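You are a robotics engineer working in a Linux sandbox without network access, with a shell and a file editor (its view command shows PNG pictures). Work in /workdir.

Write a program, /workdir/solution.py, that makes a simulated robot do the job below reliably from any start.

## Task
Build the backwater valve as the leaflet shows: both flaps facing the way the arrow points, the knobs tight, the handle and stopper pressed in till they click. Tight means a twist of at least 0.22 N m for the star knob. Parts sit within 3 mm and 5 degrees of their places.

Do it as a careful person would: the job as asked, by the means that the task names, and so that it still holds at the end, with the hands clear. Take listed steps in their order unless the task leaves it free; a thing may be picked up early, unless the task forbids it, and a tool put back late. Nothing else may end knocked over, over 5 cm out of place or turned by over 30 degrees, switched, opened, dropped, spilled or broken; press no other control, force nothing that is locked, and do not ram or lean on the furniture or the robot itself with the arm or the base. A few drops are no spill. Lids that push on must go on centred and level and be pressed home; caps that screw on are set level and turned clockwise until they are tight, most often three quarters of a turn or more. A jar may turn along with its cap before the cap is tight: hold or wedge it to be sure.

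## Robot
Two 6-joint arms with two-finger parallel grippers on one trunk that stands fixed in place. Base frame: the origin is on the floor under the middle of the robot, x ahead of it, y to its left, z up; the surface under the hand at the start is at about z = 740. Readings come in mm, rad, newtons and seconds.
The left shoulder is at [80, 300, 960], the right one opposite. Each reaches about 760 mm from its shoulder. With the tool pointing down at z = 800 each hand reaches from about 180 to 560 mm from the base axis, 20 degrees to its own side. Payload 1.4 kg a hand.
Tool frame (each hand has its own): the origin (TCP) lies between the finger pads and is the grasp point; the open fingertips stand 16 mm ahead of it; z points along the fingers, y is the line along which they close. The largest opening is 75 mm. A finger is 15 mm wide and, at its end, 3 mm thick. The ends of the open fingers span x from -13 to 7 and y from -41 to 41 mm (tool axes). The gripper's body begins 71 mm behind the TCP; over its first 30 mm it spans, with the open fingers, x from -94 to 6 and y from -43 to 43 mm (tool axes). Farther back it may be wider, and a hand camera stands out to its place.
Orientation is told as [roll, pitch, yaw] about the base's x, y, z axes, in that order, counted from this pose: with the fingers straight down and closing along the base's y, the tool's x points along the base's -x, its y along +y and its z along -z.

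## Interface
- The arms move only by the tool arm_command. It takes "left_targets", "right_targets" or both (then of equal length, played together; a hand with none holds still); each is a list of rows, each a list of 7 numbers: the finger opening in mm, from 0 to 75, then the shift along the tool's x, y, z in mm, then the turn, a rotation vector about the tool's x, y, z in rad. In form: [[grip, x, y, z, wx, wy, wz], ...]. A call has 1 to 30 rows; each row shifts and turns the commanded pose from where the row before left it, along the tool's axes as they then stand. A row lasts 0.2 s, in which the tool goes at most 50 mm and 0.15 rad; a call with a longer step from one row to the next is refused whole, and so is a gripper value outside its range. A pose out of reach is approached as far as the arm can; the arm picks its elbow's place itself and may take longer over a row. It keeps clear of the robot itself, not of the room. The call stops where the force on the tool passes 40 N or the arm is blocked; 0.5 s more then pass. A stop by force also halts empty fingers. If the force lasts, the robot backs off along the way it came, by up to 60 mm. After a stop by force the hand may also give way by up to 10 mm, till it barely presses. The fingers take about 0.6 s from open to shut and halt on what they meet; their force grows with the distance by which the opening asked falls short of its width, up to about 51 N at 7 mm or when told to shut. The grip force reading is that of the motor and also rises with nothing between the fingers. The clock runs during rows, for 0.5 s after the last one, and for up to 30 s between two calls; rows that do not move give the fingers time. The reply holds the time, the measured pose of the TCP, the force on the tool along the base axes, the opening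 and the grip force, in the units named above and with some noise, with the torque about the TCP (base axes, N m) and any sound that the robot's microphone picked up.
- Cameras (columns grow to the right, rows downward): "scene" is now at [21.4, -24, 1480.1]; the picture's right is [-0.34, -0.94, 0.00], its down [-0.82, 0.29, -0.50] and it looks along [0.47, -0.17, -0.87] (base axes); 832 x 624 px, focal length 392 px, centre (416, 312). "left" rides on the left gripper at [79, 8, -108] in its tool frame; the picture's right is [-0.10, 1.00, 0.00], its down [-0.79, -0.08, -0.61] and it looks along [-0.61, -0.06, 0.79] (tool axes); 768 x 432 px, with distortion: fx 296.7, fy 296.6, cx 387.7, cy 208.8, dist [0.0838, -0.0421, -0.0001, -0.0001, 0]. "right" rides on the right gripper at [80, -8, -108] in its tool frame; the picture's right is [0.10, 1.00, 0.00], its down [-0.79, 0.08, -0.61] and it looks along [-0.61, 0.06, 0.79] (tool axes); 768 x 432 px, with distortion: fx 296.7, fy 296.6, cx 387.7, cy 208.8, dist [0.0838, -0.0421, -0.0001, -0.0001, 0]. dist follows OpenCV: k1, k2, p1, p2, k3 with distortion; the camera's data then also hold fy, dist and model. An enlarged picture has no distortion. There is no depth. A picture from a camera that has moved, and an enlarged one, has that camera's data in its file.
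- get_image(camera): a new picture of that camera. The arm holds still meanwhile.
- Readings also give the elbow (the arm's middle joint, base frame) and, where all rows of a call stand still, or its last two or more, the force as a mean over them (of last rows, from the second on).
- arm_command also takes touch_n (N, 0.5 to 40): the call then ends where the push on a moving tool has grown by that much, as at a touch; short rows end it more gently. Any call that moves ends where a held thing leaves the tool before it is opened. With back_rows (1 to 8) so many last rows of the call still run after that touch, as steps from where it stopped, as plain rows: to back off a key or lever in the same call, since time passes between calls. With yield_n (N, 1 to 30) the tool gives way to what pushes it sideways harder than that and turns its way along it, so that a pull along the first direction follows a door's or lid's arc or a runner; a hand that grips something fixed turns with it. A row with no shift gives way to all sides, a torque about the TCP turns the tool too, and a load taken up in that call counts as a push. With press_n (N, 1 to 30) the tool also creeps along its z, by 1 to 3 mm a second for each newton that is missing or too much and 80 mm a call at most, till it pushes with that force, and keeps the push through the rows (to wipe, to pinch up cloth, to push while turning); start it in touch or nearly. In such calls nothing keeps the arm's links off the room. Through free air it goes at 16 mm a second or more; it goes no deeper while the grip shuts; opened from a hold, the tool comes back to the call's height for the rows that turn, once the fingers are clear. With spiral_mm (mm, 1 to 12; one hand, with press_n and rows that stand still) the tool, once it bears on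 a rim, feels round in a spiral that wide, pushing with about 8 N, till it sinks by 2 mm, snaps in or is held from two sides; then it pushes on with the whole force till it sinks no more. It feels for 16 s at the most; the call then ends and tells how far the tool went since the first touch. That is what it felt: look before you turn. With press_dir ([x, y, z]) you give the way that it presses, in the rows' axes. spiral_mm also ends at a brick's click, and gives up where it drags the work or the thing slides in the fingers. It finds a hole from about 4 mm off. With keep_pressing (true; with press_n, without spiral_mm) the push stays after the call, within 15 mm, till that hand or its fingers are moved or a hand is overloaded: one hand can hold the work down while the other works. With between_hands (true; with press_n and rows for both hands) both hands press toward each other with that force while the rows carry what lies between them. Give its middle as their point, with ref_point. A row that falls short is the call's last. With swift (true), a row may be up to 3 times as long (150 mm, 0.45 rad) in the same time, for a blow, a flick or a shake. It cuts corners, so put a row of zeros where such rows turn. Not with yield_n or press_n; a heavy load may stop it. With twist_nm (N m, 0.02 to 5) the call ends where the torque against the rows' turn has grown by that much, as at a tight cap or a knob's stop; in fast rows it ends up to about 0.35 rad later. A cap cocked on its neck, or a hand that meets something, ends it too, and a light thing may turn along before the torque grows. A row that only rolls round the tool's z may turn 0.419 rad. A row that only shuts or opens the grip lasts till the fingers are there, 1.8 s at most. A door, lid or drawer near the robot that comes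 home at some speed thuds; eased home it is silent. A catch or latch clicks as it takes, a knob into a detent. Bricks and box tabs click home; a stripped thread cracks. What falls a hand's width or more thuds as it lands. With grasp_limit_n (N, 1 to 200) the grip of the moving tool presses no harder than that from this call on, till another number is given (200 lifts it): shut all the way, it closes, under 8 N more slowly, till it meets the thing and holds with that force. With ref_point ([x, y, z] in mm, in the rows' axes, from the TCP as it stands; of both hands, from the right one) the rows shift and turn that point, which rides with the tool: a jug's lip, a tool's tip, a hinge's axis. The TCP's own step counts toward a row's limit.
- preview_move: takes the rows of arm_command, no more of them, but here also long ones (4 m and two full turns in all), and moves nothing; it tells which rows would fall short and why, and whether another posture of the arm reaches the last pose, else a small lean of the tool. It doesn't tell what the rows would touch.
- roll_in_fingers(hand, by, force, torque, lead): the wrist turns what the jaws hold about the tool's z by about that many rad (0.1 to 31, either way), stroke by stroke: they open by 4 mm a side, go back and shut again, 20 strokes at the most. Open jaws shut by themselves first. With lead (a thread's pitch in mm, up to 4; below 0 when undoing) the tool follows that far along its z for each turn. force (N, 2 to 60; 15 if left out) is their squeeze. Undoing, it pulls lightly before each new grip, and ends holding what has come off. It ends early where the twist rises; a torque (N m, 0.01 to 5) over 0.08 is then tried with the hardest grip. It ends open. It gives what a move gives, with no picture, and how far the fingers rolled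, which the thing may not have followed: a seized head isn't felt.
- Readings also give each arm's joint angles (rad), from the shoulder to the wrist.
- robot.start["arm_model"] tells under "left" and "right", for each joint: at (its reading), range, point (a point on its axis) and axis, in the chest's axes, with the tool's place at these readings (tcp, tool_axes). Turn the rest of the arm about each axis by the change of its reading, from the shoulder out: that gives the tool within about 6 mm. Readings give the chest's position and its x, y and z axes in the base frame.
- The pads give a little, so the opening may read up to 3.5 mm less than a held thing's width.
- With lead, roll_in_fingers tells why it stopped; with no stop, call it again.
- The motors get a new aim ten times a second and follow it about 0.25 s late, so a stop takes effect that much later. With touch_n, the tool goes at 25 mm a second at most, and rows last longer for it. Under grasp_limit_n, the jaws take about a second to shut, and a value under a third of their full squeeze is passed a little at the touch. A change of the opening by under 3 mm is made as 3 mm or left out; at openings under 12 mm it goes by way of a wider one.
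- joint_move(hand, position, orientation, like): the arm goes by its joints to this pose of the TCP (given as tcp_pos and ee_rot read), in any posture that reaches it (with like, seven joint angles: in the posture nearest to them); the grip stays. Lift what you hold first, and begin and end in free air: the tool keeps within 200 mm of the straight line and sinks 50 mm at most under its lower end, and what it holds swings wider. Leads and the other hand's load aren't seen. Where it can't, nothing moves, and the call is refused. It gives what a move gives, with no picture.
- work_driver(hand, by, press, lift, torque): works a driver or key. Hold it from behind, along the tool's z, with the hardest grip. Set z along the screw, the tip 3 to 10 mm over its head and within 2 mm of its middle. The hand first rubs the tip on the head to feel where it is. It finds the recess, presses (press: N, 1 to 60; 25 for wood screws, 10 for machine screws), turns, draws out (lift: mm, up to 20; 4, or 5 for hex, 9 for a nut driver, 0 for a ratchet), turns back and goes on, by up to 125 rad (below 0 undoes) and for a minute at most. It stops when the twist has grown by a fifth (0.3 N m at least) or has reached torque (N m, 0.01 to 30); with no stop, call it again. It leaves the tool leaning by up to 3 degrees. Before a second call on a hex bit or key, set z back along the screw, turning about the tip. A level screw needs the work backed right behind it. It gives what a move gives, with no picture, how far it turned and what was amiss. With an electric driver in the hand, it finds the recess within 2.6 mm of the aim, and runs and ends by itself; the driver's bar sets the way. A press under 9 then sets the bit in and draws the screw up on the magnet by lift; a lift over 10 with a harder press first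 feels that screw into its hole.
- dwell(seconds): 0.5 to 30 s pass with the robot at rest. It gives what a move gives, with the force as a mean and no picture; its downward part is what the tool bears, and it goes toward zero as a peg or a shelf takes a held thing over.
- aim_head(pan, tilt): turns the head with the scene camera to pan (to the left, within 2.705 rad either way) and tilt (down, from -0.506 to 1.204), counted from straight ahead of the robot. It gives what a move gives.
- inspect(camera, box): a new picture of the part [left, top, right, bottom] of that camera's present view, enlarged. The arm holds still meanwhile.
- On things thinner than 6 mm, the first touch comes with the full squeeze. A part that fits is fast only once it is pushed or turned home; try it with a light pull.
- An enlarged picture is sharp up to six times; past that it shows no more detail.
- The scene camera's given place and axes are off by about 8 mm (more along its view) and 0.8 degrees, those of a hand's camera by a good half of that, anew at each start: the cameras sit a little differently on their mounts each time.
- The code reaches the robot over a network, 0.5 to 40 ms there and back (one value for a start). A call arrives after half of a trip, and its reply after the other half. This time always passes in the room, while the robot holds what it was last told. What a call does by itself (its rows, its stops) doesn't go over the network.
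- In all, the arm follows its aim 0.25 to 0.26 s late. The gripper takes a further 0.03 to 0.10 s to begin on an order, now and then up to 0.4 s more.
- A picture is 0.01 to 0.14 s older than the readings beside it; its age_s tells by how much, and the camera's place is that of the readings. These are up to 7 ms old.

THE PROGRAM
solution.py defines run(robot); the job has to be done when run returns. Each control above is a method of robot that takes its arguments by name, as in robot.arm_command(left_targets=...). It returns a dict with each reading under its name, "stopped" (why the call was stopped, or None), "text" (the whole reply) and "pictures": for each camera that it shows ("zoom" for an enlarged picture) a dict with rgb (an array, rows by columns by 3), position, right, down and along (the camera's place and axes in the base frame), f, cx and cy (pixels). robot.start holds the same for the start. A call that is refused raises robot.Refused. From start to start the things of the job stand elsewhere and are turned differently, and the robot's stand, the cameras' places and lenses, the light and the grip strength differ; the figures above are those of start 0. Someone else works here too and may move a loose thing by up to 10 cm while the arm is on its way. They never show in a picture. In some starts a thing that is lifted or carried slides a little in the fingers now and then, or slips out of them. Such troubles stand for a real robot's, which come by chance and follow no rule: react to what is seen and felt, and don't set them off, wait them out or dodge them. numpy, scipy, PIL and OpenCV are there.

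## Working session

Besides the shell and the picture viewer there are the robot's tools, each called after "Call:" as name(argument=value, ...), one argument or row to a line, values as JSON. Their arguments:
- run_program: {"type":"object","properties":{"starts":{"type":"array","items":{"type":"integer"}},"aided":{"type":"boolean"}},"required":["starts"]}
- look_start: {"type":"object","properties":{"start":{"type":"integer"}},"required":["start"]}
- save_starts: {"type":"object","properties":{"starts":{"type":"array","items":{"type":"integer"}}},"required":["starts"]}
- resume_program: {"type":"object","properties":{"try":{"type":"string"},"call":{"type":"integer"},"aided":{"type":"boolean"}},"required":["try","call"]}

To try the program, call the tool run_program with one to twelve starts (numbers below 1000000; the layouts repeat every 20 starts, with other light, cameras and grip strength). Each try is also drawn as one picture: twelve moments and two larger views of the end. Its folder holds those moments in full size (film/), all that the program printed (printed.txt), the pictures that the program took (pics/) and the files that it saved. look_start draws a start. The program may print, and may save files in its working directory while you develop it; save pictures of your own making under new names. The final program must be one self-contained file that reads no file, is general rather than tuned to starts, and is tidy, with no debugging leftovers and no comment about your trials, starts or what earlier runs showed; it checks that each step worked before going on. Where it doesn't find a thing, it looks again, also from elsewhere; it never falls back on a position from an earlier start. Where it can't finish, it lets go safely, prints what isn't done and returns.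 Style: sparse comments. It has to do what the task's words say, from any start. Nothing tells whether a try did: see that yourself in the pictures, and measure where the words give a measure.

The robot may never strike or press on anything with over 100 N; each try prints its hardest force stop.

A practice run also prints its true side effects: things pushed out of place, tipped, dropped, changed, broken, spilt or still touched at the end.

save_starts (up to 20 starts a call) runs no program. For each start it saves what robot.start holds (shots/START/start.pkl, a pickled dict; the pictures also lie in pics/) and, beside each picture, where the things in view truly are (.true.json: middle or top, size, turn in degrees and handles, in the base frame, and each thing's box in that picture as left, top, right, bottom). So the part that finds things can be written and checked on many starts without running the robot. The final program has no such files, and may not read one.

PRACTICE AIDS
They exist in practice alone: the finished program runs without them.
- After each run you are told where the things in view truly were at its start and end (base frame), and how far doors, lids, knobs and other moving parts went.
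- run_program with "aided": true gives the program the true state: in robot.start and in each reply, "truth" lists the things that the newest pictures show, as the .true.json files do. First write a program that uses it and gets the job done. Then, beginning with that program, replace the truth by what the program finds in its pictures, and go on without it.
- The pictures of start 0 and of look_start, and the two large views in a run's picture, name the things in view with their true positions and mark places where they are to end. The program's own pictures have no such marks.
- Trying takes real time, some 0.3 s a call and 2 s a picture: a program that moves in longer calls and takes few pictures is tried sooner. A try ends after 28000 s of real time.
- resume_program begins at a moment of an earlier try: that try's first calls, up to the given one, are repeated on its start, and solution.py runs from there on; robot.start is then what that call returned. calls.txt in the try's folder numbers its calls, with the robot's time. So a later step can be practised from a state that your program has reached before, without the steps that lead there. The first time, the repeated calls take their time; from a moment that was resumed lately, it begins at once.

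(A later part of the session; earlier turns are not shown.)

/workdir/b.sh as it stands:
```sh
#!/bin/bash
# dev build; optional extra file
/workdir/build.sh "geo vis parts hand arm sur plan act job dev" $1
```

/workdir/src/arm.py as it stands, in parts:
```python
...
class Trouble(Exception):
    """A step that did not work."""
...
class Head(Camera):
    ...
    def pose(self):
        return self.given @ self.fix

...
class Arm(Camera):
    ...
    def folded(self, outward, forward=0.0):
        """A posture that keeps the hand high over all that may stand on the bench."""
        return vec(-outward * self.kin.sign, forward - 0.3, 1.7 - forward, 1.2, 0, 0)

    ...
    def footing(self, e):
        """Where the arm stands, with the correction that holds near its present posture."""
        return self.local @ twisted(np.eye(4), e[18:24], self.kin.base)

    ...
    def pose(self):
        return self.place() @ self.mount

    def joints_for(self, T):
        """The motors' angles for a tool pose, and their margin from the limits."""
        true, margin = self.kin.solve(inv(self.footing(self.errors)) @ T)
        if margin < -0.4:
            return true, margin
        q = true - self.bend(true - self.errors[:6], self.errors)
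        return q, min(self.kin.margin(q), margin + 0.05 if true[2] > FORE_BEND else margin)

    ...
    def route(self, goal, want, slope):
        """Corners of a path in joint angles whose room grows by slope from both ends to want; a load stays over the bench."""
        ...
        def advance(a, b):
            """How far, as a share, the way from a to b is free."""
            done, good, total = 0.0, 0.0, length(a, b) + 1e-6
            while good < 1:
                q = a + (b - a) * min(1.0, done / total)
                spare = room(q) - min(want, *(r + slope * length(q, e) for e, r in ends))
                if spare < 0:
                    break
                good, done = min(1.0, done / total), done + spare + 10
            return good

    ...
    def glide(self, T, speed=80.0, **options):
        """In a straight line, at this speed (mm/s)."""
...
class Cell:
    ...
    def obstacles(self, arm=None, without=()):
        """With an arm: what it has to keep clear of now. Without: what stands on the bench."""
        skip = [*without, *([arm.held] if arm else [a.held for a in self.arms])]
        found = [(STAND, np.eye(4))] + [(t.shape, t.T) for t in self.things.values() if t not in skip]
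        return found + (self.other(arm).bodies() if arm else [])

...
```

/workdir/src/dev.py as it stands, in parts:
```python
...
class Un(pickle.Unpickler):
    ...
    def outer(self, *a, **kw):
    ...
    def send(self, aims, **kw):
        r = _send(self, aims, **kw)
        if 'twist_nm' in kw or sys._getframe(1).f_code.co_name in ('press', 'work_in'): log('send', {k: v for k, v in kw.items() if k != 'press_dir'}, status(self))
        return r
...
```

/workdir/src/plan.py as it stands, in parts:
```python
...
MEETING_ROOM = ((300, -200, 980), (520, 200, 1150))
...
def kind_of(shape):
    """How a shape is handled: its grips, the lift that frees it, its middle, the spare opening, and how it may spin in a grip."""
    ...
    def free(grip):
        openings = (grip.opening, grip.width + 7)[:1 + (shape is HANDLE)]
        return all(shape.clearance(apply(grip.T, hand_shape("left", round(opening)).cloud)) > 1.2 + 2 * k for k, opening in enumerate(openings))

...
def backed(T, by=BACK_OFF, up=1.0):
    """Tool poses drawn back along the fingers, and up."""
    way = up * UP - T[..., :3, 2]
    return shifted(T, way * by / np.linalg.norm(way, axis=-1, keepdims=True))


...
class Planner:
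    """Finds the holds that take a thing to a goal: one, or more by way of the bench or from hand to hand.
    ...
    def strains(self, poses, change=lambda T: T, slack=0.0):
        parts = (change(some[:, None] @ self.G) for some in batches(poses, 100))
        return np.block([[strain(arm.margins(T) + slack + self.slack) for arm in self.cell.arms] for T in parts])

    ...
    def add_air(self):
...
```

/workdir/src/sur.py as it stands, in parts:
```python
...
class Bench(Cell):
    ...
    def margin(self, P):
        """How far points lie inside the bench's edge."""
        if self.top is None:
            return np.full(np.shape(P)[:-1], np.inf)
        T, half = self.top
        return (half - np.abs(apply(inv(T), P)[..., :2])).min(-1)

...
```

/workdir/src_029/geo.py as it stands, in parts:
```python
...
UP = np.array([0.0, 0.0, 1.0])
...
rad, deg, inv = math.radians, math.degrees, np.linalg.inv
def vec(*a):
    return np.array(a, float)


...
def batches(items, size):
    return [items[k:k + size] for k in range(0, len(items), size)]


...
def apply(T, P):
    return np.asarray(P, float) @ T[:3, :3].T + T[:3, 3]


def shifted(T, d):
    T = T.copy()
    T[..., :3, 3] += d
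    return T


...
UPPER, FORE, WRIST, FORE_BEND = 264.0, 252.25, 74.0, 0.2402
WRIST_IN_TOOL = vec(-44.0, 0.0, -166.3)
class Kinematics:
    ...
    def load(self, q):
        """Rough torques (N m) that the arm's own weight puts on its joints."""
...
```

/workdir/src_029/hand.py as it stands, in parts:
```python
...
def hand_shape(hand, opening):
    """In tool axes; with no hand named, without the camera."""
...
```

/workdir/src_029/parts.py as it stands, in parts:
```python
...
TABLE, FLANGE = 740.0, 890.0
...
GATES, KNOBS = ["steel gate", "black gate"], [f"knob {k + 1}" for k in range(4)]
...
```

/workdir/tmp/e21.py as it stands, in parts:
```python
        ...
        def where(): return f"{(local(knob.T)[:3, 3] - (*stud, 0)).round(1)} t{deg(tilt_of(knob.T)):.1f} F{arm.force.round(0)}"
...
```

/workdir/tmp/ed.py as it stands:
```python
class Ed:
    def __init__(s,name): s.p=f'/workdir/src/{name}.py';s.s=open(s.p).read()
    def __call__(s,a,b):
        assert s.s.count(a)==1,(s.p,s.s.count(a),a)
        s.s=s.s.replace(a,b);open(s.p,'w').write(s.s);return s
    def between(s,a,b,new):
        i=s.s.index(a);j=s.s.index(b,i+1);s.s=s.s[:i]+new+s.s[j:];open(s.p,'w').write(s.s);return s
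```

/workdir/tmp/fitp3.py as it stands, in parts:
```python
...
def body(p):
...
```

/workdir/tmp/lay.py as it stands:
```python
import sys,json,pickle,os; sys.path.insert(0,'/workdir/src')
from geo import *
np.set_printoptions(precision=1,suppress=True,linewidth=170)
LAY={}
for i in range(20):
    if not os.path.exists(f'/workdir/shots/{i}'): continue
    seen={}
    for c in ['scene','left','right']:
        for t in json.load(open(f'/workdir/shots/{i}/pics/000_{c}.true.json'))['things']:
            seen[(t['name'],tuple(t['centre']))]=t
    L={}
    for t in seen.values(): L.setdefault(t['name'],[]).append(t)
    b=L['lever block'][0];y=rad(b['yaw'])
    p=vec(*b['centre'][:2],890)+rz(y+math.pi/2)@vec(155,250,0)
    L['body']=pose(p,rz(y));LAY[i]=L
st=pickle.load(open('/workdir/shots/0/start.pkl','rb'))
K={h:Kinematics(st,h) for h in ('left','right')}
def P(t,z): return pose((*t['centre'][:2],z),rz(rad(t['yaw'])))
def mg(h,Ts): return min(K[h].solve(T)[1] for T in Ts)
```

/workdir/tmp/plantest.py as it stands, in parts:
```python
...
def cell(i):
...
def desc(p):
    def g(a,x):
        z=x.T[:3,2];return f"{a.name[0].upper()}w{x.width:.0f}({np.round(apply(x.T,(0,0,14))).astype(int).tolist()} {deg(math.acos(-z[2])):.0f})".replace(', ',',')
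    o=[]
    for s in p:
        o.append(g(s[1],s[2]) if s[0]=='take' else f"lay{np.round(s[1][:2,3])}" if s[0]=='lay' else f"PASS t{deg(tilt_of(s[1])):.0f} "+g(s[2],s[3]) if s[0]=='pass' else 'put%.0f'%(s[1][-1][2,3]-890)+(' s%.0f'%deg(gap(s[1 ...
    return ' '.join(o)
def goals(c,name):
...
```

Call:
run_program(
  starts=[16,17,19,5,13,11],
  aided=true,
)

```text
start 16: the program ran to its end; ended at 2848 s after 1325 calls; force stops 0; side effects: none; picture: runs/030_start16/film.png
truly, at the start (base frame, mm): steel flap gate middle [674.0, 309.0, 815.0], turned 160.0 degrees; black flap gate middle [740.0, 285.0, 815.0], turned 160.0 degrees; lid gasket middle [479.0, 338.0, 757.0], turned -68.0 degrees; backwater valve lid middle [574.0, -423.0, 758.0], turned 179.0 degrees; star knob middle [356.0, 9.0, 753.0], turned -99.0 degrees; star knob middle [436.0, 16.0, 753.0], turned 96.0 degrees; star knob middle [418.0, 111.0, 753.0], turned 52.0 degrees; star knob middle [339.0, -232.0, 753.0], turned 71.0 degrees; locking handle middle [418.0, -165.0, 752.0], turned 83.0 degrees; test stopper middle [495.0, -276.0, 756.0], turned -61.0 degrees; lever block middle [415.0, -240.0, 757.0], turned -90.0 degrees; gasket rest middle [479.0, 338.0, 748.0], turned -68.0 degrees; gate rack middle [712.0, 295.0, 762.0], turned -20.0 degrees
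truly, at the end (base frame, mm): black flap gate middle [697.0, 335.0, 780.0], turned 70.0 degrees; lid gasket middle [586.0, 216.0, 827.0], turned -93.0 degrees; backwater valve lid middle [569.0, 9.0, 908.0], turned -90.0 degrees; star knob middle [542.0, 235.0, 756.0], turned 145.0 degrees; star knob middle [647.0, 108.0, 921.0], turned 88.0 degrees; star knob middle [647.0, 219.0, 754.0], turned 66.0 degrees; star knob middle [493.0, -88.0, 921.0], turned -101.0 degrees; locking handle middle [494.0, -225.0, 752.0], turned 158.0 degrees; test stopper middle [709.0, -244.0, 757.0], turned -174.0 degrees
the steel gate slipped out of the fingers; trying again
the steel gate is not where it should be; trying again
the black gate slipped out of the fingers; trying again
the black gate slipped out of the fingers; trying again
the gasket slipped out of the fingers; trying again
the gasket was not found; trying again
the lid slipped out of the fingers; trying again
the knob 1 slipped out of the fingers; trying again
the knob 2 slipped out of the fingers; trying again
no way found to bring the knob 2 to its place; trying again
the knob 3 slipped out of the fingers; trying again
no way found to bring the knob 3 to its place; trying again
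the knob 4 slipped out of the fingers; trying again
the handle slipped out of the fingers; trying again
the handle does not go in; trying again
the stopper slipped out of the fingers; trying again
no way found to bring the stopper to its place; trying again
steel gate FAILED (no way found to bring the steel gate to ); black gate FAILED (the black gate was not found); gasket FAILED (the gasket was not found); lid ok; knob 1 ok; knob 2 FAILED (no way found to bring the knob 2 to its ); knob 3 FAILED (no way found to bring the knob 3 to its ); knob 4 ok; handle FAILED (the handle does not go in); stopper FAILED (no way found to bring the stopper to its)

start 17: the program ran to its end; ended at 4147 s after 1953 calls; force stops 0; side effects: bw knob0 on the floor; bw knob2 on the floor; picture: runs/030_start17/film.png
truly, at the start (base frame, mm): steel flap gate middle [612.0, 216.0, 815.0], turned 177.0 degrees; black flap gate middle [682.0, 213.0, 815.0], turned 177.0 degrees; lid gasket middle [424.0, 290.0, 757.0], turned -96.0 degrees; backwater valve lid middle [604.0, -325.0, 758.0], turned -83.0 degrees; star knob middle [422.0, 112.0, 753.0], turned 124.0 degrees; star knob middle [375.0, -68.0, 753.0], turned -79.0 degrees; star knob middle [328.0, -209.0, 753.0], turned 175.0 degrees; star knob middle [400.0, 22.0, 753.0], turned -96.0 degrees; locking handle middle [434.0, -401.0, 752.0], turned 77.0 degrees; test stopper middle [447.0, -489.0, 756.0], turned 97.0 degrees; lever block middle [415.0, -290.0, 757.0], turned -90.0 degrees; gasket rest middle [424.0, 290.0, 748.0], turned -96.0 degrees; gate rack middle [652.0, 214.0, 762.0], turned -3.0 degrees
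truly, at the end (base frame, mm): steel flap gate middle [419.0, -190.0, 759.0], turned -103.0 degrees; black flap gate middle [571.0, -34.0, 788.0], turned 0.0 degrees; lid gasket middle [483.0, -131.0, 848.0], turned -131.0 degrees; backwater valve lid middle [635.0, -331.0, 758.0], turned -90.0 degrees; star knob middle [1112.0, -1263.0, 13.0], turned 107.0 degrees; locking handle middle [634.0, -388.0, 769.0], turned -94.0 degrees; test stopper middle [575.0, -393.0, 765.0], turned 62.0 degrees
the steel gate slipped out of the fingers; trying again
the steel gate was not found; trying again
the black gate slipped out of the fingers; trying again
the black gate was not found; trying again
the gasket slipped out of the fingers; trying again
the gasket is not where it should be; trying again
the lid slipped out of the fingers; trying again
the lid does not go in; trying again
the knob 1 slipped out of the fingers; trying again
the knob 1 was not found; trying again
the knob 2 slipped out of the fingers; trying again
the knob 2 was not found; trying again
the left hand met something; trying again
the knob 3 slipped out of the fingers; trying again
the knob 4 was not found; trying again
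the knob 4 was not found; trying again
the handle slipped out of the fingers; trying again
the handle does not sit in its place; trying again
the stopper slipped out of the fingers; trying again
the stopper was not found; trying again
steel gate FAILED (the steel gate is not where it should be); black gate FAILED (the black gate was not found); gasket FAILED (the gasket was not found); lid FAILED (the lid does not go in); knob 1 FAILED (the knob 1 was not found); knob 2 FAILED (the knob 2 was not found); knob 3 FAILED (the knob 3 was not found); knob 4 FAILED (the knob 4 was not found); handle FAILED (the handle is not where it should be); stopper FAILED (the stopper was not found)

start 19: the program ran to its end; ended at 3051 s after 1748 calls; force stops 21, the hardest at 70 N; side effects: bw black on the floor; bw knob2 on the floor; bw plug on the floor; picture: runs/030_start19/film.png
truly, at the start (base frame, mm): steel flap gate middle [682.0, 276.0, 815.0], turned 155.0 degrees; black flap gate middle [746.0, 247.0, 815.0], turned 155.0 degrees; lid gasket middle [469.0, 318.0, 757.0], turned -89.0 degrees; backwater valve lid middle [496.0, -432.0, 758.0], turned -77.0 degrees; star knob middle [413.0, -34.0, 753.0], turned 49.0 degrees; star knob middle [447.0, 50.0, 753.0], turned 8.0 degrees; star knob middle [341.0, -113.0, 753.0], turned 90.0 degrees; star knob middle [400.0, 120.0, 753.0], turned 165.0 degrees; locking handle middle [573.0, -216.0, 752.0], turned -59.0 degrees; test stopper middle [432.0, -147.0, 756.0], turned -31.0 degrees; lever block middle [415.0, -240.0, 757.0], turned -90.0 degrees; gasket rest middle [469.0, 318.0, 748.0], turned -89.0 degrees; gate rack middle [718.0, 259.0, 762.0], turned -25.0 degrees
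truly, at the end (base frame, mm): lid gasket middle [612.0, 189.0, 891.0], turned -97.0 degrees; backwater valve lid middle [570.0, 9.0, 910.0], turned -90.0 degrees; star knob middle [438.0, 240.0, 760.0], turned -132.0 degrees; star knob middle [646.0, 108.0, 921.0], turned 132.0 degrees; star knob middle [400.0, 120.0, 753.0], turned 165.0 degrees; locking handle middle [496.0, -236.0, 769.0], turned 95.0 degrees
the steel gate slipped out of the fingers; trying again
the steel gate was not found; trying again
the black gate slipped out of the fingers; trying again
the black gate was not found; trying again
the gasket slipped out of the fingers; trying again
the gasket was not found; trying again
the lid slipped out of the fingers; trying again
the knob 1 slipped out of the fingers; trying again
the knob 1 does not go in; trying again
the knob 2 slipped out of the fingers; trying again
the knob 2 is not where it should be; trying again
the knob 3 is not where it should be; trying again
the knob 3 is not where it should be; trying again
the knob 4 slipped out of the fingers; trying again
the knob 4 was not found; trying again
the handle slipped out of the fingers; trying again
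the right arm was stopped on its way: stopped in row 4 (right hand): the force on the tool passed its limit at 40 N (the readings are from after the stop); the commanded pose is now the measured one; trying again
the left hand met something; trying again
the stopper slipped out of the fingers; trying again
steel gate FAILED (the steel gate was not found); black gate FAILED (the black gate was not found); gasket FAILED (the gasket was not found); lid ok; knob 1 FAILED (the knob 1 has not caught the thread); knob 2 FAILED (the left hand met something); knob 3 FAILED (the knob 3 is not where it should be); knob 4 FAILED (the knob 4 was not found); handle FAILED (the left arm was stopped on its way: sto); stopper FAILED (the stopper was not found)

start 5: the program ran to its end; ended at 1874 s after 788 calls; force stops 0; side effects: bw lever on the floor; bw knob1 is still touched; bw lid was dropped, not set down; bw black was dropped, not set down; bw gasket was dropped, not set down; bw steel was dropped, not set down; picture: runs/030_start5/film.png
truly, at the start (base frame, mm): steel flap gate middle [705.0, 171.0, 815.0], turned 176.0 degrees; black flap gate middle [775.0, 165.0, 815.0], turned 176.0 degrees; lid gasket middle [472.0, 269.0, 757.0], turned -125.0 degrees; backwater valve lid middle [589.0, -345.0, 758.0], turned -85.0 degrees; star knob middle [438.0, 7.0, 753.0], turned 137.0 degrees; star knob middle [363.0, 49.0, 753.0], turned 168.0 degrees; star knob middle [384.0, -67.0, 753.0], turned -121.0 degrees; star knob middle [395.0, -482.0, 753.0], turned 6.0 degrees; locking handle middle [355.0, -208.0, 752.0], turned 153.0 degrees; test stopper middle [446.0, -192.0, 756.0], turned -176.0 degrees; lever block middle [415.0, -290.0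, 757.0], turned -90.0 degrees; gasket rest middle [472.0, 269.0, 748.0], turned -125.0 degrees; gate rack middle [745.0, 168.0, 762.0], turned -4.0 degrees
truly, at the end (base frame, mm): steel flap gate middle [721.0, 315.0, 748.0], turned -65.0 degrees; black flap gate middle [609.0, 205.0, 755.0], turned -99.0 degrees; lid gasket middle [570.0, -39.0, 891.0], turned -90.0 degrees; backwater valve lid middle [552.0, -344.0, 775.0], turned -83.0 degrees; star knob middle [474.0, -207.0, 756.0], turned 48.0 degrees; star knob middle [519.0, -205.0, 753.0], turned -28.0 degrees; star knob middle [708.0, -395.0, 754.0], turned -90.0 degrees; test stopper middle [429.0, -237.0, 756.0], turned 141.0 degrees
the steel gate slipped out of the fingers; trying again
no way found to bring the steel gate to its place; trying again
the black gate slipped out of the fingers; trying again
the black gate is not where it should be; trying again
the gasket slipped out of the fingers; trying again
the lid slipped out of the fingers; trying again
the lid was not found; trying again
the knob 1 slipped out of the fingers; trying again
the right hand met something; trying again
the knob 2 slipped out of the fingers; trying again
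no way found to bring the knob 2 to its place; trying again
the knob 3 slipped out of the fingers; trying again
no way found to bring the knob 3 to its place; trying again
the knob 4 slipped out of the fingers; trying again
the knob 4 was not found; trying again
the handle is not where it should be; trying again
the handle slipped out of the fingers; trying again
no way found to bring the stopper to its place; trying again
no way found to bring the stopper to its place; trying again
steel gate FAILED (no way found to bring the steel gate to ); black gate FAILED (the black gate was not found); gasket ok; lid FAILED (the lid was not found); knob 1 FAILED (the knob 1 is not where it should be); knob 2 FAILED (no way found to bring the knob 2 to its ); knob 3 FAILED (no way found to bring the knob 3 to its ); knob 4 FAILED (no way found to bring the knob 4 to its ); handle FAILED (the handle was not found); stopper FAILED (no way found to bring the stopper to its)

start 13: the program ran to its end; ended at 3793 s after 1687 calls; force stops 0; side effects: bw black on the floor; bw black was dropped, not set down; bw lid was dropped, not set down; picture: runs/030_start13/film.png
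truly, at the start (base frame, mm): steel flap gate middle [223.0, 718.0, 815.0], turned -123.0 degrees; black flap gate middle [261.0, 777.0, 815.0], turned -123.0 degrees; lid gasket middle [61.0, 534.0, 757.0], turned -39.0 degrees; backwater valve lid middle [593.0, 235.0, 758.0], turned -46.0 degrees; star knob middle [319.0, 292.0, 753.0], turned 9.0 degrees; star knob middle [351.0, 638.0, 753.0], turned -161.0 degrees; star knob middle [334.0, 152.0, 753.0], turned -44.0 degrees; locking handle middle [675.0, 64.0, 752.0], turned 42.0 degrees; test stopper middle [474.0, 64.0, 756.0], turned -63.0 degrees; lever block middle [428.0, 159.0, 757.0], turned -45.0 degrees; backwater valve leaflet middle [760.0, 456.0, 873.0], turned -62.0 degrees
truly, at the end (base frame, mm): steel flap gate middle [331.0, 476.0, 823.0], turned -45.0 degrees; black flap gate middle [879.0, -398.0, 8.0], turned -127.0 degrees; lid gasket middle [359.0, 446.0, 891.0], turned -45.0 degrees; backwater valve lid middle [704.0, 539.0, 760.0], turned -10.0 degrees; star knob middle [373.0, 191.0, 754.0], turned -81.0 degrees; star knob middle [340.0, 516.0, 884.0], turned -112.0 degrees; star knob middle [349.0, 773.0, 758.0], turned -65.0 degrees; star knob middle [580.0, 38.0, 754.0], turned -124.0 degrees; locking handle middle [539.0, 26.0, 752.0], turned 1.0 degrees; test stopper middle [519.0, 618.0, 757.0], turned -66.0 degrees; gasket rest middle [59.0, 530.0, 748.0], turned -39.0 degrees; gate rack middle [245.0, 752.0, 762.0], turned 58.0 degrees
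the steel gate slipped out of the fingers; trying again
the black gate slipped out of the fingers; trying again
the black gate was not found; trying again
the gasket slipped out of the fingers
the lid slipped out of the fingers; trying again
the lid is not where it should be; trying again
the knob 1 slipped out of the fingers; trying again
the knob 2 slipped out of the fingers; trying again
the knob 3 slipped out of the fingers; trying again
the knob 3 is not where it should be; trying again
the knob 4 slipped out of the fingers; trying again
the knob 4 is not where it should be; trying again
no way found to bring the handle to its place; trying again
no way found to bring the handle to its place; trying again
the stopper slipped out of the fingers; trying again
the stopper does not sit right in the fingers; trying again
steel gate ok; black gate FAILED (the black gate was not found); gasket ok; lid FAILED (the lid was not found); knob 1 FAILED ('lid'); knob 2 FAILED ('lid'); knob 3 FAILED (the knob 3 was not found); knob 4 FAILED (the knob 4 was not found); handle FAILED (no way found to bring the handle to its ); stopper FAILED (the stopper does not sit in its place)

start 11: the program ran to its end; ended at 2004 s after 1021 calls; force stops 1, the hardest at 44 N; side effects: none; picture: runs/030_start11/film.png
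truly, at the start (base frame, mm): steel flap gate middle [691.0, 302.0, 815.0], turned -160.0 degrees; black flap gate middle [757.0, 326.0, 815.0], turned -160.0 degrees; lid gasket middle [449.0, 373.0, 757.0], turned -76.0 degrees; backwater valve lid middle [611.0, -295.0, 758.0], turned -91.0 degrees; star knob middle [397.0, 171.0, 753.0], turned 180.0 degrees; star knob middle [434.0, -338.0, 753.0], turned -110.0 degrees; star knob middle [440.0, -61.0, 753.0], turned -75.0 degrees; star knob middle [411.0, 81.0, 753.0], turned -2.0 degrees; locking handle middle [349.0, -91.0, 752.0], turned -30.0 degrees; test stopper middle [442.0, -453.0, 756.0], turned -21.0 degrees; lever block middle [415.0, -240.0, 757.0], turned -90.0 degrees; gasket rest middle [449.0, 373.0, 748.0], turned -76.0 degrees; gate rack middle [728.0, 316.0, 762.0], turned 20.0 degrees
truly, at the end (base frame, mm): black flap gate middle [754.0, 325.0, 815.0], turned -160.0 degrees; lid gasket middle [569.0, 11.0, 891.0], turned -90.0 degrees; backwater valve lid middle [570.0, 9.0, 911.0], turned -90.0 degrees; star knob middle [492.0, -86.0, 921.0], turned 141.0 degrees; star knob middle [930.0, 244.0, 754.0], turned -91.0 degrees; star knob middle [647.0, 106.0, 921.0], turned -101.0 degrees; star knob middle [494.0, 108.0, 921.0], turned 33.0 degrees; locking handle middle [571.0, -49.0, 912.0], turned -91.0 degrees; test stopper middle [877.0, 87.0, 756.0], turned 34.0 degrees
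the steel gate slipped out of the fingers; trying again
the steel gate was not found; trying again
no way found to bring the black gate to its place; trying again
no way found to bring the black gate to its place; trying again
the gasket slipped out of the fingers; trying again
the lid slipped out of the fingers; trying again
the knob 1 slipped out of the fingers; trying again
the knob 2 slipped out of the fingers; trying again
no way found to bring the knob 2 to its place; trying again
the knob 3 slipped out of the fingers; trying again
the knob 4 slipped out of the fingers; trying again
the handle slipped out of the fingers; trying again
the handle does not sit in its place; trying again
the stopper slipped out of the fingers; trying again
no way found to bring the stopper to its place; trying again
steel gate FAILED (the steel gate was not found); black gate FAILED (the black gate is not where it should be); gasket ok; lid ok; knob 1 ok; knob 2 FAILED (no way found to bring the knob 2 to its ); knob 3 ok; knob 4 ok; handle FAILED (the handle does not sit in its place); stopper FAILED (no way found to bring the stopper to its)
```

```bash
cd /workdir; for r in runs/030_start*; do echo $r; grep -E "DROP" $r/log.txt | sed -E 's/ +/ /g; s/^ ?([0-9]+) [0-9]+s DROP LANDED \[\(\[[^]]*\], /   -> \1 /; s/^ ?[0-9]+ [0-9]+s DROP //; s/\.0//g; s/> \[.*/>/; s/\.[0-9]//g' | awk '/->|LANDED/{print " " $0; next}{printf "%s", $0}' | cut -c1-130; done
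```

```text
runs/030_start11
steel gate row 17/49 at <45,-36,132 y94 t57>    -> 98 [25, 1, -86], -21, 45)]
gasket row 26/29 at <-16,-0,49 y-1 t1>    -> 416 [-15, -6, 20], -91, 0)]
lid row 3/36 at <317,69,-87 y-4 t7>    -> 619 [315, 65, -132], -93, 0)]
knob 1 row 6/84 at <120,-170,-102 y-66 t9>    -> 688 [161, -218, -137], -28, 180)]
knob 2 row 19/27 at <138,69,60 y1 t5>    -> 755 [-235, 355, -136], -91, 56)]
knob 3 row 10/48 at <28,-162,-50 y11 t15>    -> 777 [92, -105, -137], 20, 0)]
knob 4 row 24/25 at <98,-76,40 y-36 t0>    -> 835 [97, -82, 31], 162, 0)]
handle row 15/76 at <32,-120,36 y40 t120>    -> 901 [30, -124, -138], -95, 99)]
stopper row 19/43 at <189,50,85 y9 t22>    -> 1018 [-78, 302, -134], 34, 0)]
runs/030_start13
steel gate row 4/35 at <-283,96,-77 y-74 t3>    -> 87 [-253, 12, -141], 102, 88)]
black gate row 18/19 at <327,-114,51 y-132 t30>    -> 209 [962, -244, -882], -127, 88)]
gasket row 2/3 at <-274,-150,-108 y5 t0>    -> 414 [-268, -153, -133], -40, 0)]
lid row 23/35 at <106,102,102 y13 t17>    -> 621 [24, 304, -132], -20, 180)]
knob 1 row 20/56 at <-185,186,-3 y-62 t20>    -> 742 [-237, 220, -132], -65, 160)]
 job.persist(step, name, *arguments, tries=TRIES); out.append(name + (' ok' if DROP['left'] == 0 else ' (no drop)'))knob 2 row 18/
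 job.persist(step, name, *arguments, tries=TRIES); out.append(name + (' ok' if DROP['left'] == 0 else ' (no drop)'))knob 3 row 31/
knob 4 row 12/69 at <321,-144,46 y-59 t33>    -> 1112 [188, -178, -136], -81, 56)]
stopper row 25/42 at <309,138,-13 y-34 t14>    -> 1406 [321, 179, -134], -64, 180)]
runs/030_start16
steel gate row 11/47 at <10,-27,105 y114 t59>    -> 99 [7, 5, -92], -8, 52)]
black gate row 6/48 at <-247,172,-59 y-120 t10>    -> 187 [-324, 131, -111], 68, 64)]
gasket row 17/32 at <-172,8,193 y-2 t30>    -> 282 [-188, 52, -44], -76, 40)]
lid row 4/38 at <405,22,-92 y-88 t5>    -> 388 [401, 23, -132], -177, 0)]
knob 1 row 8/78 at <-50,-166,-56 y-15 t9>    -> 504 [0, -173, -137], 115, 0)]
knob 2 row 25/43 at <-149,-49,101 y15 t14>    -> 613 [-212, 82, -136], 66, 56)]
knob 3 row 28/35 at <-85,-78,164 y63 t22>    -> 720 [-229, -23, -134], 145, 56)]
knob 4 row 15/31 at <188,-117,-2 y-14 t4>    -> 816 [357, 73, -135], 107, 54)]
handle row 12/34 at <216,-164,-32 y140 t92>    -> 937 [234, -74, -138], 158, 99)]
runs/030_start17
steel gate row 4/31 at <177,-102,83 y-131 t35>    -> 91 [149, -152, -131], -103, 83)]
black gate row 24/43 at <-15,-26,47 y59 t30>    -> 324 [-3, 5, -102], 0, 90)]
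gasket row 26/35 at <-1,-55,87 y-19 t11>    -> 504 [1, -61, 19], -105, 9)]
knob 1 row 19/29 at <-135,25,50 y32 t5>    -> 1001 [1227, 546, -877], 107, 180)]
knob 2 row 20/38 at <-65,-50,23 y-5 t12>    -> 1155 [-8, -46, -105], -90, 90)]
knob 3 row 30/35 at <-73,-82,44 y101 t2>    -> 1365 [-58, -41, -113], -171, 103)]
handle row 9/37 at <347,-172,-95 y148 t95>    -> 1632 [400, -85, -138], 56, 99)]
stopper row 16/33 at <341,29,-81 y-0 t3>    -> 1864 [357, 9, -125], 62, 106)]
runs/030_start19
steel gate row 29/49 at <23,-46,49 y50 t38>    -> 93 [6, 3, -88], -2, 53)]
black gate row 8/49 at <167,-32,112 y147 t88>    -> 308 [484, -401, -882], -130, 88)]
gasket row 26/35 at <-125,39,77 y11 t8>    -> 456 [-148, 19, -34], -80, 38)]
lid row 7/37 at <422,-38,-13 y15 t16>    -> 574 [427, -29, -132], -75, 0)]
knob 1 row 10/51 at <53,-142,24 y22 t14>    -> 694 [87, -154, -134], 24, 56)]
knob 2 row 30/42 at <-60,-26,132 y24 t13>    -> 919 [-231, -133, -130], -132, 140)]
knob 4 row 18/35 at <38,-103,121 y-7 t27>    -> 1242 [-231, -133, -130], -132, 140)]
handle row 8/65 at <241,48,35 y26 t111>    -> 1469 [178, 91, -121], -21, 180)]
stopper row 15/33 at <113,-100,152 y-27 t19>    -> 1700 [1865, -2270, -873], 140, 63)]
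runs/030_start5
steel gate row 19/46 at <-178,132,81 y-140 t36>    -> 93 [-362, 154, -142], -65, 88)]
black gate row 22/57 at <-126,62,65 y75 t53>    -> 136 [-232, -29, -127], -36, 99)]
gasket row 18/41 at <-296,28,29 y-9 t7>    -> 269 [-300, 30, -128], -98, 3)]
lid row 24/40 at <123,38,83 y1 t11>    -> 330 [284, -17, -114], -84, 11)]
knob 1 row 10/32 at <73,-158,8 y-3 t21>    -> 438 [157, -84, -134], 54, 90)]
knob 2 row 15/31 at <312,31,-40 y1 t2>    -> 513 [348, 150, -136], -90, 56)]
knob 3 row 15/29 at <28,-118,47 y145 t11>    -> 537 [161, -41, -137], -28, 0)]
knob 4 row 25/26 at <95,-76,41 y36 t0>    -> 559 [96, -456, -826], -112, 90)]
handle row 15/38 at <185,-157,5 y-73 t107>    -> 689 [441, -354, -878], 3, 99)]
```

```bash
cd /workdir; sed -n 1,94p src/geo.py | grep -v "^$" | head -80; cat tmp/plantest.py | head -50
```

```text
import collections
import contextlib
import copy
import functools
import itertools
import math
import cv2
import numpy as np
from scipy import ndimage
from scipy.spatial import ConvexHull
from scipy.spatial.transform import Rotation
# ---------------------------------------------------------------- geometry (mm, rad)
UP = np.array([0.0, 0.0, 1.0])
DOWN_POSE = np.diag([-1.0, 1.0, -1.0])
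rad, deg, inv = math.radians, math.degrees, np.linalg.inv
def vec(*a):
    return np.array(a, float)
def unit(v):
    return v / max(np.linalg.norm(v), 1e-12)
def wrap(a, period=2 * math.pi):
    return (a + period / 2) % period - period / 2
def batches(items, size):
    return [items[k:k + size] for k in range(0, len(items), size)]
def rot(w):
    return cv2.Rodrigues(np.asarray(w, float).reshape(3, 1))[0]
def rotvec(R):
    return Rotation.from_matrix(np.array(R[:3, :3])).as_rotvec()
def rx(a):
    c, s = math.cos(a), math.sin(a)
    return np.array([[1, 0, 0], [0, c, -s], [0, s, c]])
def ry(a):
    c, s = math.cos(a), math.sin(a)
    return np.array([[c, 0, s], [0, 1, 0], [-s, 0, c]])
def rz(a):
    c, s = math.cos(a), math.sin(a)
    return np.array([[c, -s, 0], [s, c, 0], [0, 0, 1]])
def pose(p=(0, 0, 0), R=None):
    T = np.eye(4)
    T[:3, 3] = p
    if R is not None:
        T[:3, :3] = R
    return T
def apply(T, P):
    return np.asarray(P, float) @ T[:3, :3].T + T[:3, 3]
def shifted(T, d):
    T = T.copy()
    T[..., :3, 3] += d
    return T
def turned(T, R, about):
    return pose(about + R @ (T[:3, 3] - about), R @ T[:3, :3])
def twisted(T, x, centre):
    return shifted(turned(T, rot(x[3:]), centre), x[:3])
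def twist_between(A, B, centre):
    """The x with which twisted(A, x, centre) is B."""
    D = B @ inv(A)
    return np.r_[apply(D, centre) - centre, rotvec(D)]
def yaw_of(T):
    return math.atan2(T[1, 0], T[0, 0])
import os,sys;os.environ['MODS']='geo vis parts hand arm sur plan act job'
exec(open('/workdir/dv.py').read());exec(open('/workdir/tmp/lay.py').read().replace('from geo import *','').replace('def P(','def P_(').replace('K={','K_={'))
class RB: start=pickle.load(open('/workdir/shots/2/start.pkl','rb'))
HID={18:(-20,155),8:(21,173),4:(-54,194),13:(-57,-131),15:(-62,147)}
def cell(i):
    c=Job(RB);L=LAY[i];c.body=c.things['body']=Thing('body',BODY,L['body']);c.top=(L['body']@pose((0,110,-150)),vec(640,370))
    for n,m,s,z in (('steel flap gate','steel gate',GATE,750),('black flap gate','black gate',GATE,750),('backwater valve lid','lid',LID,740),('lid gasket','gasket',GASKET,756),('lever block','block',BLOCK,740),('test stopper','stopper',STOPPER,740)):
        if n in L: c.things[m]=Thing(m,s,P_(L[n][0],z))
    for g in ('steel gate','black gate'): c.things[g].T=c.things[g].T@pose((-4,0,0))
    c.things['rest']=Thing('rest',REST,shifted(c.things['gasket'].T,-16*UP));c.things['rack']=Thing('rack',RACK,c.things['steel gate'].T@pose((-35,0,-10)))
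    c.things['leaflet']=Thing('leaflet',LEAFLET,c.at(*{0:(383,289),13:(278,293),15:(298,300),4:(289,298)}.get(i,(300,300)),-150,-.2))
    Ks=[P_(t,740) for t in L['star knob']]+([c.at(*HID[i],-150)] if i in HID else [])
    for k,T in enumerate(sorted(Ks,key=lambda T:-(inv(c.body.T)@T)[1,3])): c.things[f'knob {k+1}']=Thing(f'knob {k+1}',KNOB,T)
    if i==0: c.things['stopper']=Thing('stopper',STOPPER,c.at(383,-124,-150))
    t=L['locking handle'][0];Rr=rz(rad(t['yaw']))@rx(rad(t['tilt']));c.things['handle']=Thing('handle',HANDLE,pose(vec(*t['centre'])-Rr@vec(0,0,29),Rr))
    return c
def desc(p):
    def g(a,x):
        z=x.T[:3,2];return f"{a.name[0].upper()}w{x.width:.0f}({np.round(apply(x.T,(0,0,14))).astype(int).tolist()} {deg(math.acos(-z[2])):.0f})".replace(', ',',')
    o=[]
    for s in p:
        o.append(g(s[1],s[2]) if s[0]=='take' else f"lay{np.round(s[1][:2,3])}" if s[0]=='lay' else f"PASS t{deg(tilt_of(s[1])):.0f} "+g(s[2],s[3]) if s[0]=='pass' else 'put%.0f'%(s[1][-1][2,3]-890)+(' s%.0f'%deg(gap(s[1][-1],s[1][-3])[1]) if len(s[1])>4 else ''))
    return ' '.join(o)
def goals(c,name):
    at=c.at
    if 'gate' in name:
        x=SLOTS[name[0]=='b'];return [((e-FLOOR)/40,[at(x,0,z) for z in (22,8,e)]) for e in np.arange(FLOOR, -85, 10.5)]
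    if name=='gasket': return [(0,[at(0,0,z,a) for z in (42,25,8.5)]) for a in (0,math.pi)]
    if name=='lid': return [(0,[at(0,0,z) for z in (42,25,3)])]
    if name=='handle': return [(0,[at(LOCK,0,z,a) for z in (43,27,-9)]) for a in (0,math.pi)]
    if name=='stopper': return [(0,[at(TEST,0,z,a) for z in (43,27,10.5)]) for a in angles(0,345,15)]
    x,y=STUDS[int(name[-1])-1];return [(co,[at(x,y,z,a) for z in (40,24,18)]+strokes(at(x,y,11,a),st)) for a in angles(0,348,12) for co,st in STROKES]
if __name__=='__main__':
  only=sys.argv[2].split(',') if len(sys.argv)>2 else None
  for i in (map(int,sys.argv[1].split(',')) if sys.argv[1]!='all' else LAY):
    c=cell(i);print('--',i)
    for n in ['steel gate','black gate','gasket','lid']+KNOBS+['handle','stopper']:
        if n not in c.things: continue
        G=goals(c,n);t0=time.time()
        if not only or any(o in n for o in only):
            try: pl=Planner(c,c.things[n],G);p=pl.solve();print(f'  {n:10} {pl.total:.1f} {time.time()-t0:.1f}s',desc(p),flush=True)
            except Trouble as e: print(f'  {n:10} FAIL {time.time()-t0:.1f}s pick',np.isfinite(pl.rest[0]).sum(),'put',np.isfinite(pl.put.min(0)).sum(),flush=True)
        c.things[n].T=G[0][1][-1]
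        if n=='gasket': c.things[n].T=c.body.T
  import resource;print('rss',resource.getrusage(resource.RUSAGE_SELF).ru_maxrss//1024)
```

```bash
cd /workdir; cat > src/way.py <<'E'


# ---------------------------------------------------------------- ways through the room

LEVERS = vec(600, 600, 450, 300, 230, 170)  # mm of way per rad of each joint
EASY = vec(0.1, 0.1, 0.45, 0.12, 0.35, 0.12)  # how far a detour stays from the joints' ends


def length(a, b):
    return np.linalg.norm((b - a) * LEVERS, axis=-1)


def spread_out(points, count):
    """So many of the points, as far from each other as can be."""
    chosen, far = [], np.linalg.norm(points - points.mean(0), axis=1)
    for _ in range(count):
        chosen.append(points[far.argmax()])
        far = np.minimum(far, np.linalg.norm(points - chosen[-1], axis=1))
    return np.array(chosen)


def carried(T, points):
    """Points in the axes of each of many poses."""
    return points @ np.swapaxes(T[..., :3, :3], -1, -2) + T[..., None, :3, 3]


class Field:
    """Rough distances from the bench and what stands on it, for many points at once."""

    CORNER, CELL, LAST = vec(-250, -950, TABLE), 10.0, np.array([129, 189, 49])

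    def __init__(self, obstacles):
        empty = np.ones(self.LAST + 1, bool)
        empty[..., 0] = False
        for shape, T in obstacles:
            empty[self.cells(apply(T, shape.cloud))] = False
        self.distances = self.CELL * ndimage.distance_transform_edt(empty)

    def cells(self, P):
        return tuple(np.moveaxis(np.clip((P - self.CORNER) / self.CELL + 0.5, 0, self.LAST).astype(int), -1, 0))

    def __call__(self, P):
        return self.distances[self.cells(P)]


class Route:
    """Finds a way to the goal whose room grows by slope from both ends to want; a way is a list of legs, each a list of postures."""

    def __init__(self, arm, goal, want, slope):
        self.arm, self.start, self.goal, self.want, self.slope = arm, arm.q, goal, want, slope
        self.obstacles, self.rng = arm.cell.obstacles(arm), arm.cell.rng
        self.load = apply(arm.grasp, arm.held.shape.cloud) if arm.held else None
        self.ends = [(q, self.room(q) - 1.5) for q in (self.start, goal)]
        self.low = np.minimum.reduce([arm.kin.low + EASY, self.start, goal])
        self.high = np.maximum.reduce([arm.kin.high - EASY, self.start, goal])

    def room(self, q):
        return self.arm.room(q, self.obstacles, None, self.load)

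    def advance(self, a, b):
        """How far, as a share, the way from a to b is free."""
        done, good, total = 0.0, 0.0, length(a, b) + 1e-6
        while good < 1:
            q = a + (b - a) * min(1.0, done / total)
            spare = self.room(q) - min(self.want, *(room + self.slope * length(q, end) for end, room in self.ends))
            if spare < 0:
                break
            good, done = min(1.0, done / total), done + spare + 10
        return good

    def shortened(self, path):
        for _ in range(25):
            if len(path) > 2:
                i, j = sorted(self.rng.choice(len(path) - 1, 2, replace=False))
                a, b = (path[k] + (path[k + 1] - path[k]) * self.rng.choice([s, self.rng.random()]) for k, s in ((i, 0), (j, 1)))
                new = path[:i + 1] + [a, b] + path[j + 1:]
                new = [q for q, after in zip(new, new[1:]) if length(q, after) > 1e-6] + [self.goal]
                if sum(map(length, new, new[1:])) + 60 * len(new) < sum(map(length, path, path[1:])) + 60 * len(path) and self.advance(a, b) == 1:
                    path = new
        return list(zip(path, path[1:]))

    def around(self):
        """Straight if that is free, else by two trees that grow towards each other."""
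        if self.advance(self.start, self.goal) == 1:
            return [(self.start, self.goal)]
        trees = ([[self.start]], [[self.goal]])
        for k in range(800):
            tree, other = trees[k % 2], trees[1 - k % 2]
            branch = tree[int(self.rng.random() ** 0.7 * len(tree))]
            step = (self.rng.normal(size=6) + vec(0, -0.6, 0, 0, 0, 0)) * self.rng.uniform(0.08, 0.4)
            step = np.clip(branch[-1] + step, self.low, self.high) - branch[-1]
            share = self.advance(branch[-1], branch[-1] + step)
            if share > 0.3:
                tree.append(branch + [branch[-1] + step * share])
                meet = min(other, key=lambda b: length(b[-1], tree[-1][-1]))
                if self.advance(tree[-1][-1], meet[-1]) == 1:
                    path = tree[-1] + meet[::-1]
                    return self.shortened(path[::-1] if k % 2 else path)

    def low_and_level(self):
        """One smooth leg that keeps the load low, level and over the free bench, where a fall does the least harm."""
        arm, field, s = self.arm, Field(self.obstacles), np.linspace(0, 1, 32)
        line, waves = self.start + np.outer(s, self.goal - self.start), np.sin(math.pi * np.outer(s, range(1, 5))) / range(1, 5)
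        points = np.r_[[self.load.mean(0)], spread_out(self.load, 24), spread_out(arm.shape().cloud, 36)]

        def cost(q):
            wrist, T = arm.kin.forwards(q + arm.errors[:6])
            P, steps = carried(arm.footing(arm.errors) @ T, points), length(q[:, :-1], q[:, 1:])
            room, up = np.minimum(field(P).min(-1), field(wrist) - 45), T[..., 2, :3]
            need = np.minimum(*(room[:, [k]] + 0.25 * length(q, q[:, [k]]) for k in (0, -1)))
            tilt = np.minimum(*(np.linalg.norm(up - up[:, [k]], axis=-1) for k in (0, -1)))
            rate = 0.3 + arm.cell.hazard(P[:, :, 0]) + 4 * tilt ** 2
            return ((rate[:, 1:] + rate[:, :-1]) / 2 * steps + steps ** 2 / 60).sum(1) + \
                (np.maximum(np.minimum(need, 2 * self.want + 4) - room, 0) ** 2).sum(1)

        def postures(x):
            return np.clip(line + waves @ (x.reshape(-1, 4, 6) / LEVERS), self.low, self.high)

        for size in (90.0, 150.0, 200.0):
            middle, spread = np.zeros(24), size ** 2 * np.eye(24)
            for _ in range(45):
                steps = self.rng.normal(size=(130, 24)) @ np.linalg.cholesky(spread).T
                best = steps[np.argsort(cost(postures(middle + steps)))[:16]]
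                middle, spread = middle + best.mean(0), 0.8 * spread + 0.2 * best.T @ best / len(best)
            leg = postures(middle)[0]
            if all(self.advance(a, b) == 1 for a, b in zip(leg, leg[1:])):
                return [leg]
E
cat > tmp/p3.py <<'E'
exec(open('/workdir/tmp/ed.py').read())
e=Ed('arm')
e.between('    def route(self','    # ---- moving','')
e('LEVERS = vec(600, 600, 450, 300, 230, 170)\n','')
e("EASY = vec(0.1, 0.1, 0.45, 0.12, 0.35, 0.12)  # how far a detour stays from the joints' ends\n",'')
e.between('        path = self.route(goal','    def glide(','''        legs = self.held and Route(self, goal, want / 2, 0.05).low_and_level()
        legs = legs or Route(self, goal, want, 0.2).around() or Route(self, goal, want / 2, 0.05).around()
        if not legs:
            raise Trouble(f"no clear way for the {self.name} arm")
        self.aim, aims = self.read, [aim for leg in legs for aim in self.paced(np.array(leg))]
        stop = self.send(aims + aims[-1:])
        if stop:
            raise Trouble(f"the {self.name} arm was stopped on its way: {stop}")

    def paced(self, leg):
        """A row's aim after another along the postures: slower with a load, at both ends and near the full stretch."""
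        stride, swing = (22, 0.07) if self.held else (38, 0.115)
        fine = np.concatenate([np.linspace(a, b, int(length(a, b) / 8) + 1, endpoint=False) for a, b in zip(leg, leg[1:])] + [leg[-1:]])
        poses = self.kin.forwards(fine)[1]
        rows = [max(d / stride, turn / swing, 1e-6) for d, turn in map(gap, poses, poses[1:])] / np.clip(fine[1:, 2] + 0.1, 0.5, 1)
        clock = np.r_[0, np.cumsum(rows)]
        k = np.arange(math.ceil(clock[-1]) + 5)
        speed = np.cumsum(np.minimum(np.minimum(k + 1, k[::-1] + 1) / 6, 1))
        at = np.transpose([np.interp(clock[-1] * speed / speed[-1], clock, joint) for joint in fine.T])
        return list(self.kin.forwards(at)[1])

''')
e=Ed('geo')
e('''    def solve(self, T):''','''    def forwards(self, q):
        """The wrist's pitch point and the tool's pose, for many postures."""
        pitch, T = np.cumsum(q[..., 1:4], -1) - (0, FORE_BEND, 0), np.tile(np.eye(4), (*q.shape[:-1], 1, 1))
        turns = np.stack([q[..., 0], pitch[..., 2], q[..., 4]], -1).reshape(-1, 3)
        R = Rotation.from_euler("ZYX", turns) * Rotation.from_rotvec(np.outer(q[..., 5], UP))
        r, z = self.offset + np.cumsum(np.sin(pitch) * LINKS, -1), np.cumsum(np.cos(pitch) * LINKS, -1)
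        points = self.base + np.stack([r * np.cos(q[..., :1]), r * np.sin(q[..., :1]), z], -1)
        T[..., :3, :3] = R.as_matrix().reshape(T[..., :3, :3].shape)
        T[..., :3, 3] = points[..., 2, :] - T[..., :3, :3] @ WRIST_IN_TOOL
        return points[..., 1, :], T

    def solve(self, T):''')
e('''UPPER, FORE, WRIST, FORE_BEND = 264.0, 252.25, 74.0, 0.2402
''','''LINKS = UPPER, FORE, WRIST = 264.0, 252.25, 74.0
FORE_BEND = 0.2402
''')
e=Ed('sur')
e('''    def guesses(self''','''    def hazard(self, P):
        """How bad a fall from these points would be: the higher the worse, and worse by the body, by the edge or out of reach."""
        fall = np.maximum(P[..., 2] - TABLE, 0) / 130
        by_body = 1 - (np.abs(apply(inv(self.body.T), P)[..., :2]) - (150, 90)).max(-1) / 70
        far = np.min([np.linalg.norm((P - arm.kin.base)[..., :2], axis=-1) for arm in self.arms], 0) / 100 - 5
        return fall ** 2 + (np.clip(by_body, 0, 1) + np.clip(far, 0, 2) + np.clip(1 - self.margin(P) / 110, 0, 3)) * (0.3 + fall)

    def guesses(self''')
e=Ed('plan')
e.between('    def add_air(self','        like = np.exp','''    def add_air(self):
        rng, n, field = np.random.default_rng(1), len(self.grips), Field(self.obstacles)
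        middles = rng.uniform(*MEETING_ROOM, (60000, 3))
        middles = middles[(field(middles) > 70) & (rng.exponential(1.5, len(middles)) > self.cell.hazard(middles) - 1)][:6000]
        self.air = np.array([pose(p - R @ self.kind.middle, R) for p, R in zip(middles, Rotation.random(len(middles), rng).as_matrix())])
        twist = self.air[:, 2, :3] @ np.cross(self.G[:, :3, 1], self.kind.middle - self.G[:, :3, 3]).T / 60
        self.aloft = np.maximum(self.strains(self.air), self.strains(self.air, lambda T: backed(T, 60, 0))) + np.tile(twist ** 2, 2)
        hand, (k, h) = np.r_[spread_out(hand_shape("left", 40).cloud, 14), [WRIST_IN_TOOL - 100 * UP]], np.nonzero(self.aloft < 20)
        room = np.concatenate([field(carried(self.air[k[some]] @ self.G[h[some] % n], hand)).min(1) for some in batches(np.arange(len(k)), 5000)])
        self.aloft[k, h] += np.where(room > 38, self.cell.hazard(middles)[k] / 6, np.inf)
        self.aloft[field(carried(self.air, spread_out(self.thing.shape.cloud, 12))).min(1) < 38] = np.inf
''')
e('MEETING_ROOM = ((300, -200, 980), (520, 200, 1150))','MEETING_ROOM = ((230, -260, 810), (600, 260, 1150))')
E
python tmp/p3.py; sed -i 's/hand arm sur/hand way arm sur/' b.sh tmp/ld.py tmp/plantest.py; grep -l "hand arm sur" tmp/*.py *.py *.sh 2>/dev/null | head -20
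cat > tmp/carry.py <<'E'
import sys
a=sys.argv; sys.argv=a[:1]; __name__='x'
exec(open('/workdir/tmp/plantest.py').read())
def stats(c,arm,legs):
    aims=[t for leg in legs for t in arm.paced(np.array(leg))]
    M=carried(np.array(aims)@arm.grasp,(sum(arm.held.shape.bounds)/2)[None])[:,0]
    return f"rows {len(aims):3d} top {M[:,2].max()-740:3.0f} exp {c.hazard(M).sum()/5:5.1f}",M
def carry(c,arm,thing,grip,P0,P1,tag):
    for o in c.arms: o.q=o.folded(1.2); o.held=None
    arm.held,arm.grasp,arm.opening=thing,inv(grip.T),grip.width; arm.q=arm.joints_for(P0@grip.T)[0]; goal=arm.joints_for(P1@grip.T)[0]
    t=time.time(); new=Route(arm,goal,12.5,0.05).low_and_level(); t=time.time()-t
    old=Route(arm,goal,25,0.2).around() or Route(arm,goal,12.5,0.05).around()
    print(f'  {tag:16} old {stats(c,arm,old)[0] if old else None} | new {stats(c,arm,new)[0] if new else None} {t:.1f}s to',apply(inv(c.body.T)@P1,sum(thing.shape.bounds)/2).round(0),flush=True)
    arm.held=None
for i in map(int,a[1].split(',')):
    c=cell(i);print('--',i)
    for n in ['steel gate','black gate','gasket','lid']+KNOBS+['handle','stopper']:
        if n not in c.things: continue
        G=goals(c,n); th=c.things[n]
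        if len(a)<3 or any(o in n for o in a[2].split(',')):
          try:
            t=time.time(); pl=Planner(c,th,G);p=pl.solve(); P=th.T
            if 'gate' in n: print('  ',n,f'{pl.total:.1f} {time.time()-t:.1f}s',desc(p))
            for s in p:
                if s[0]=='take': arm,grip=s[1:]; P=shifted(P,kind_of(th.shape).lift*UP)
                elif s[0]=='lay': P=s[1]
                elif s[0]=='pass': carry(c,arm,th,grip,P,s[1],n+' pass'); P,arm,grip=s[1:]
                else: carry(c,arm,th,grip,P,s[1][0],n)
          except Trouble as e: print(n,e)
        th.T=G[0][1][-1]
        if n=='gasket': th.T=c.body.T
E
python tmp/carry.py 11
```

```text
tmp/surtest.py
tmp/wr.py
-- 11
   steel gate 6.1 2.6s Lw44([-6,0,125] 52) PASS t59 Rw6([0,-41,97] 60) put-90
  steel gate pass  old rows  51 top 275 exp  47.9 | new None 2.4s to [-154. -223.   98.]
  steel gate       old rows  61 top 299 exp  83.2 | new rows  48 top 257 exp  29.7 1.0s to [-42.   0.  87.]
   black gate 6.2 2.0s Lw44([-7,0,125] 82) PASS t40 Rw6([0,-41,97] 45) put-100
  black gate pass  old rows  58 top 463 exp 118.9 | new rows  56 top 255 exp  50.4 1.8s to [ 168. -306.  -10.]
  black gate       old rows  46 top 310 exp  53.6 | new None 2.7s to [28.  0. 87.]
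  gasket           old rows  51 top 333 exp  61.3 | new rows  38 top 202 exp  17.2 0.9s to [ 0.  0. 44.]
  lid              old rows  44 top 340 exp  58.8 | new rows  38 top 218 exp  20.5 0.9s to [ 0.  0. 60.]
  knob 1           old rows 103 top 489 exp 170.3 | new rows  36 top 223 exp  24.5 1.0s to [-96.  77.  52.]
  knob 2           old rows  32 top 218 exp  23.6 | new None 2.7s to [98. 77. 52.]
  knob 3           old rows  45 top 271 exp  23.5 | new rows  19 top 202 exp   6.8 1.0s to [-96. -76.  52.]
  knob 4           old rows  51 top 345 exp  55.4 | new rows  27 top 202 exp   7.9 1.0s to [ 97. -78.  52.]
  handle           old rows  49 top 245 exp  27.8 | new None 2.7s to [58.  0. 72.]
  stopper          old rows  47 top 282 exp  41.3 | new rows  36 top 241 exp  22.7 0.9s to [-64.   0.  58.]
```

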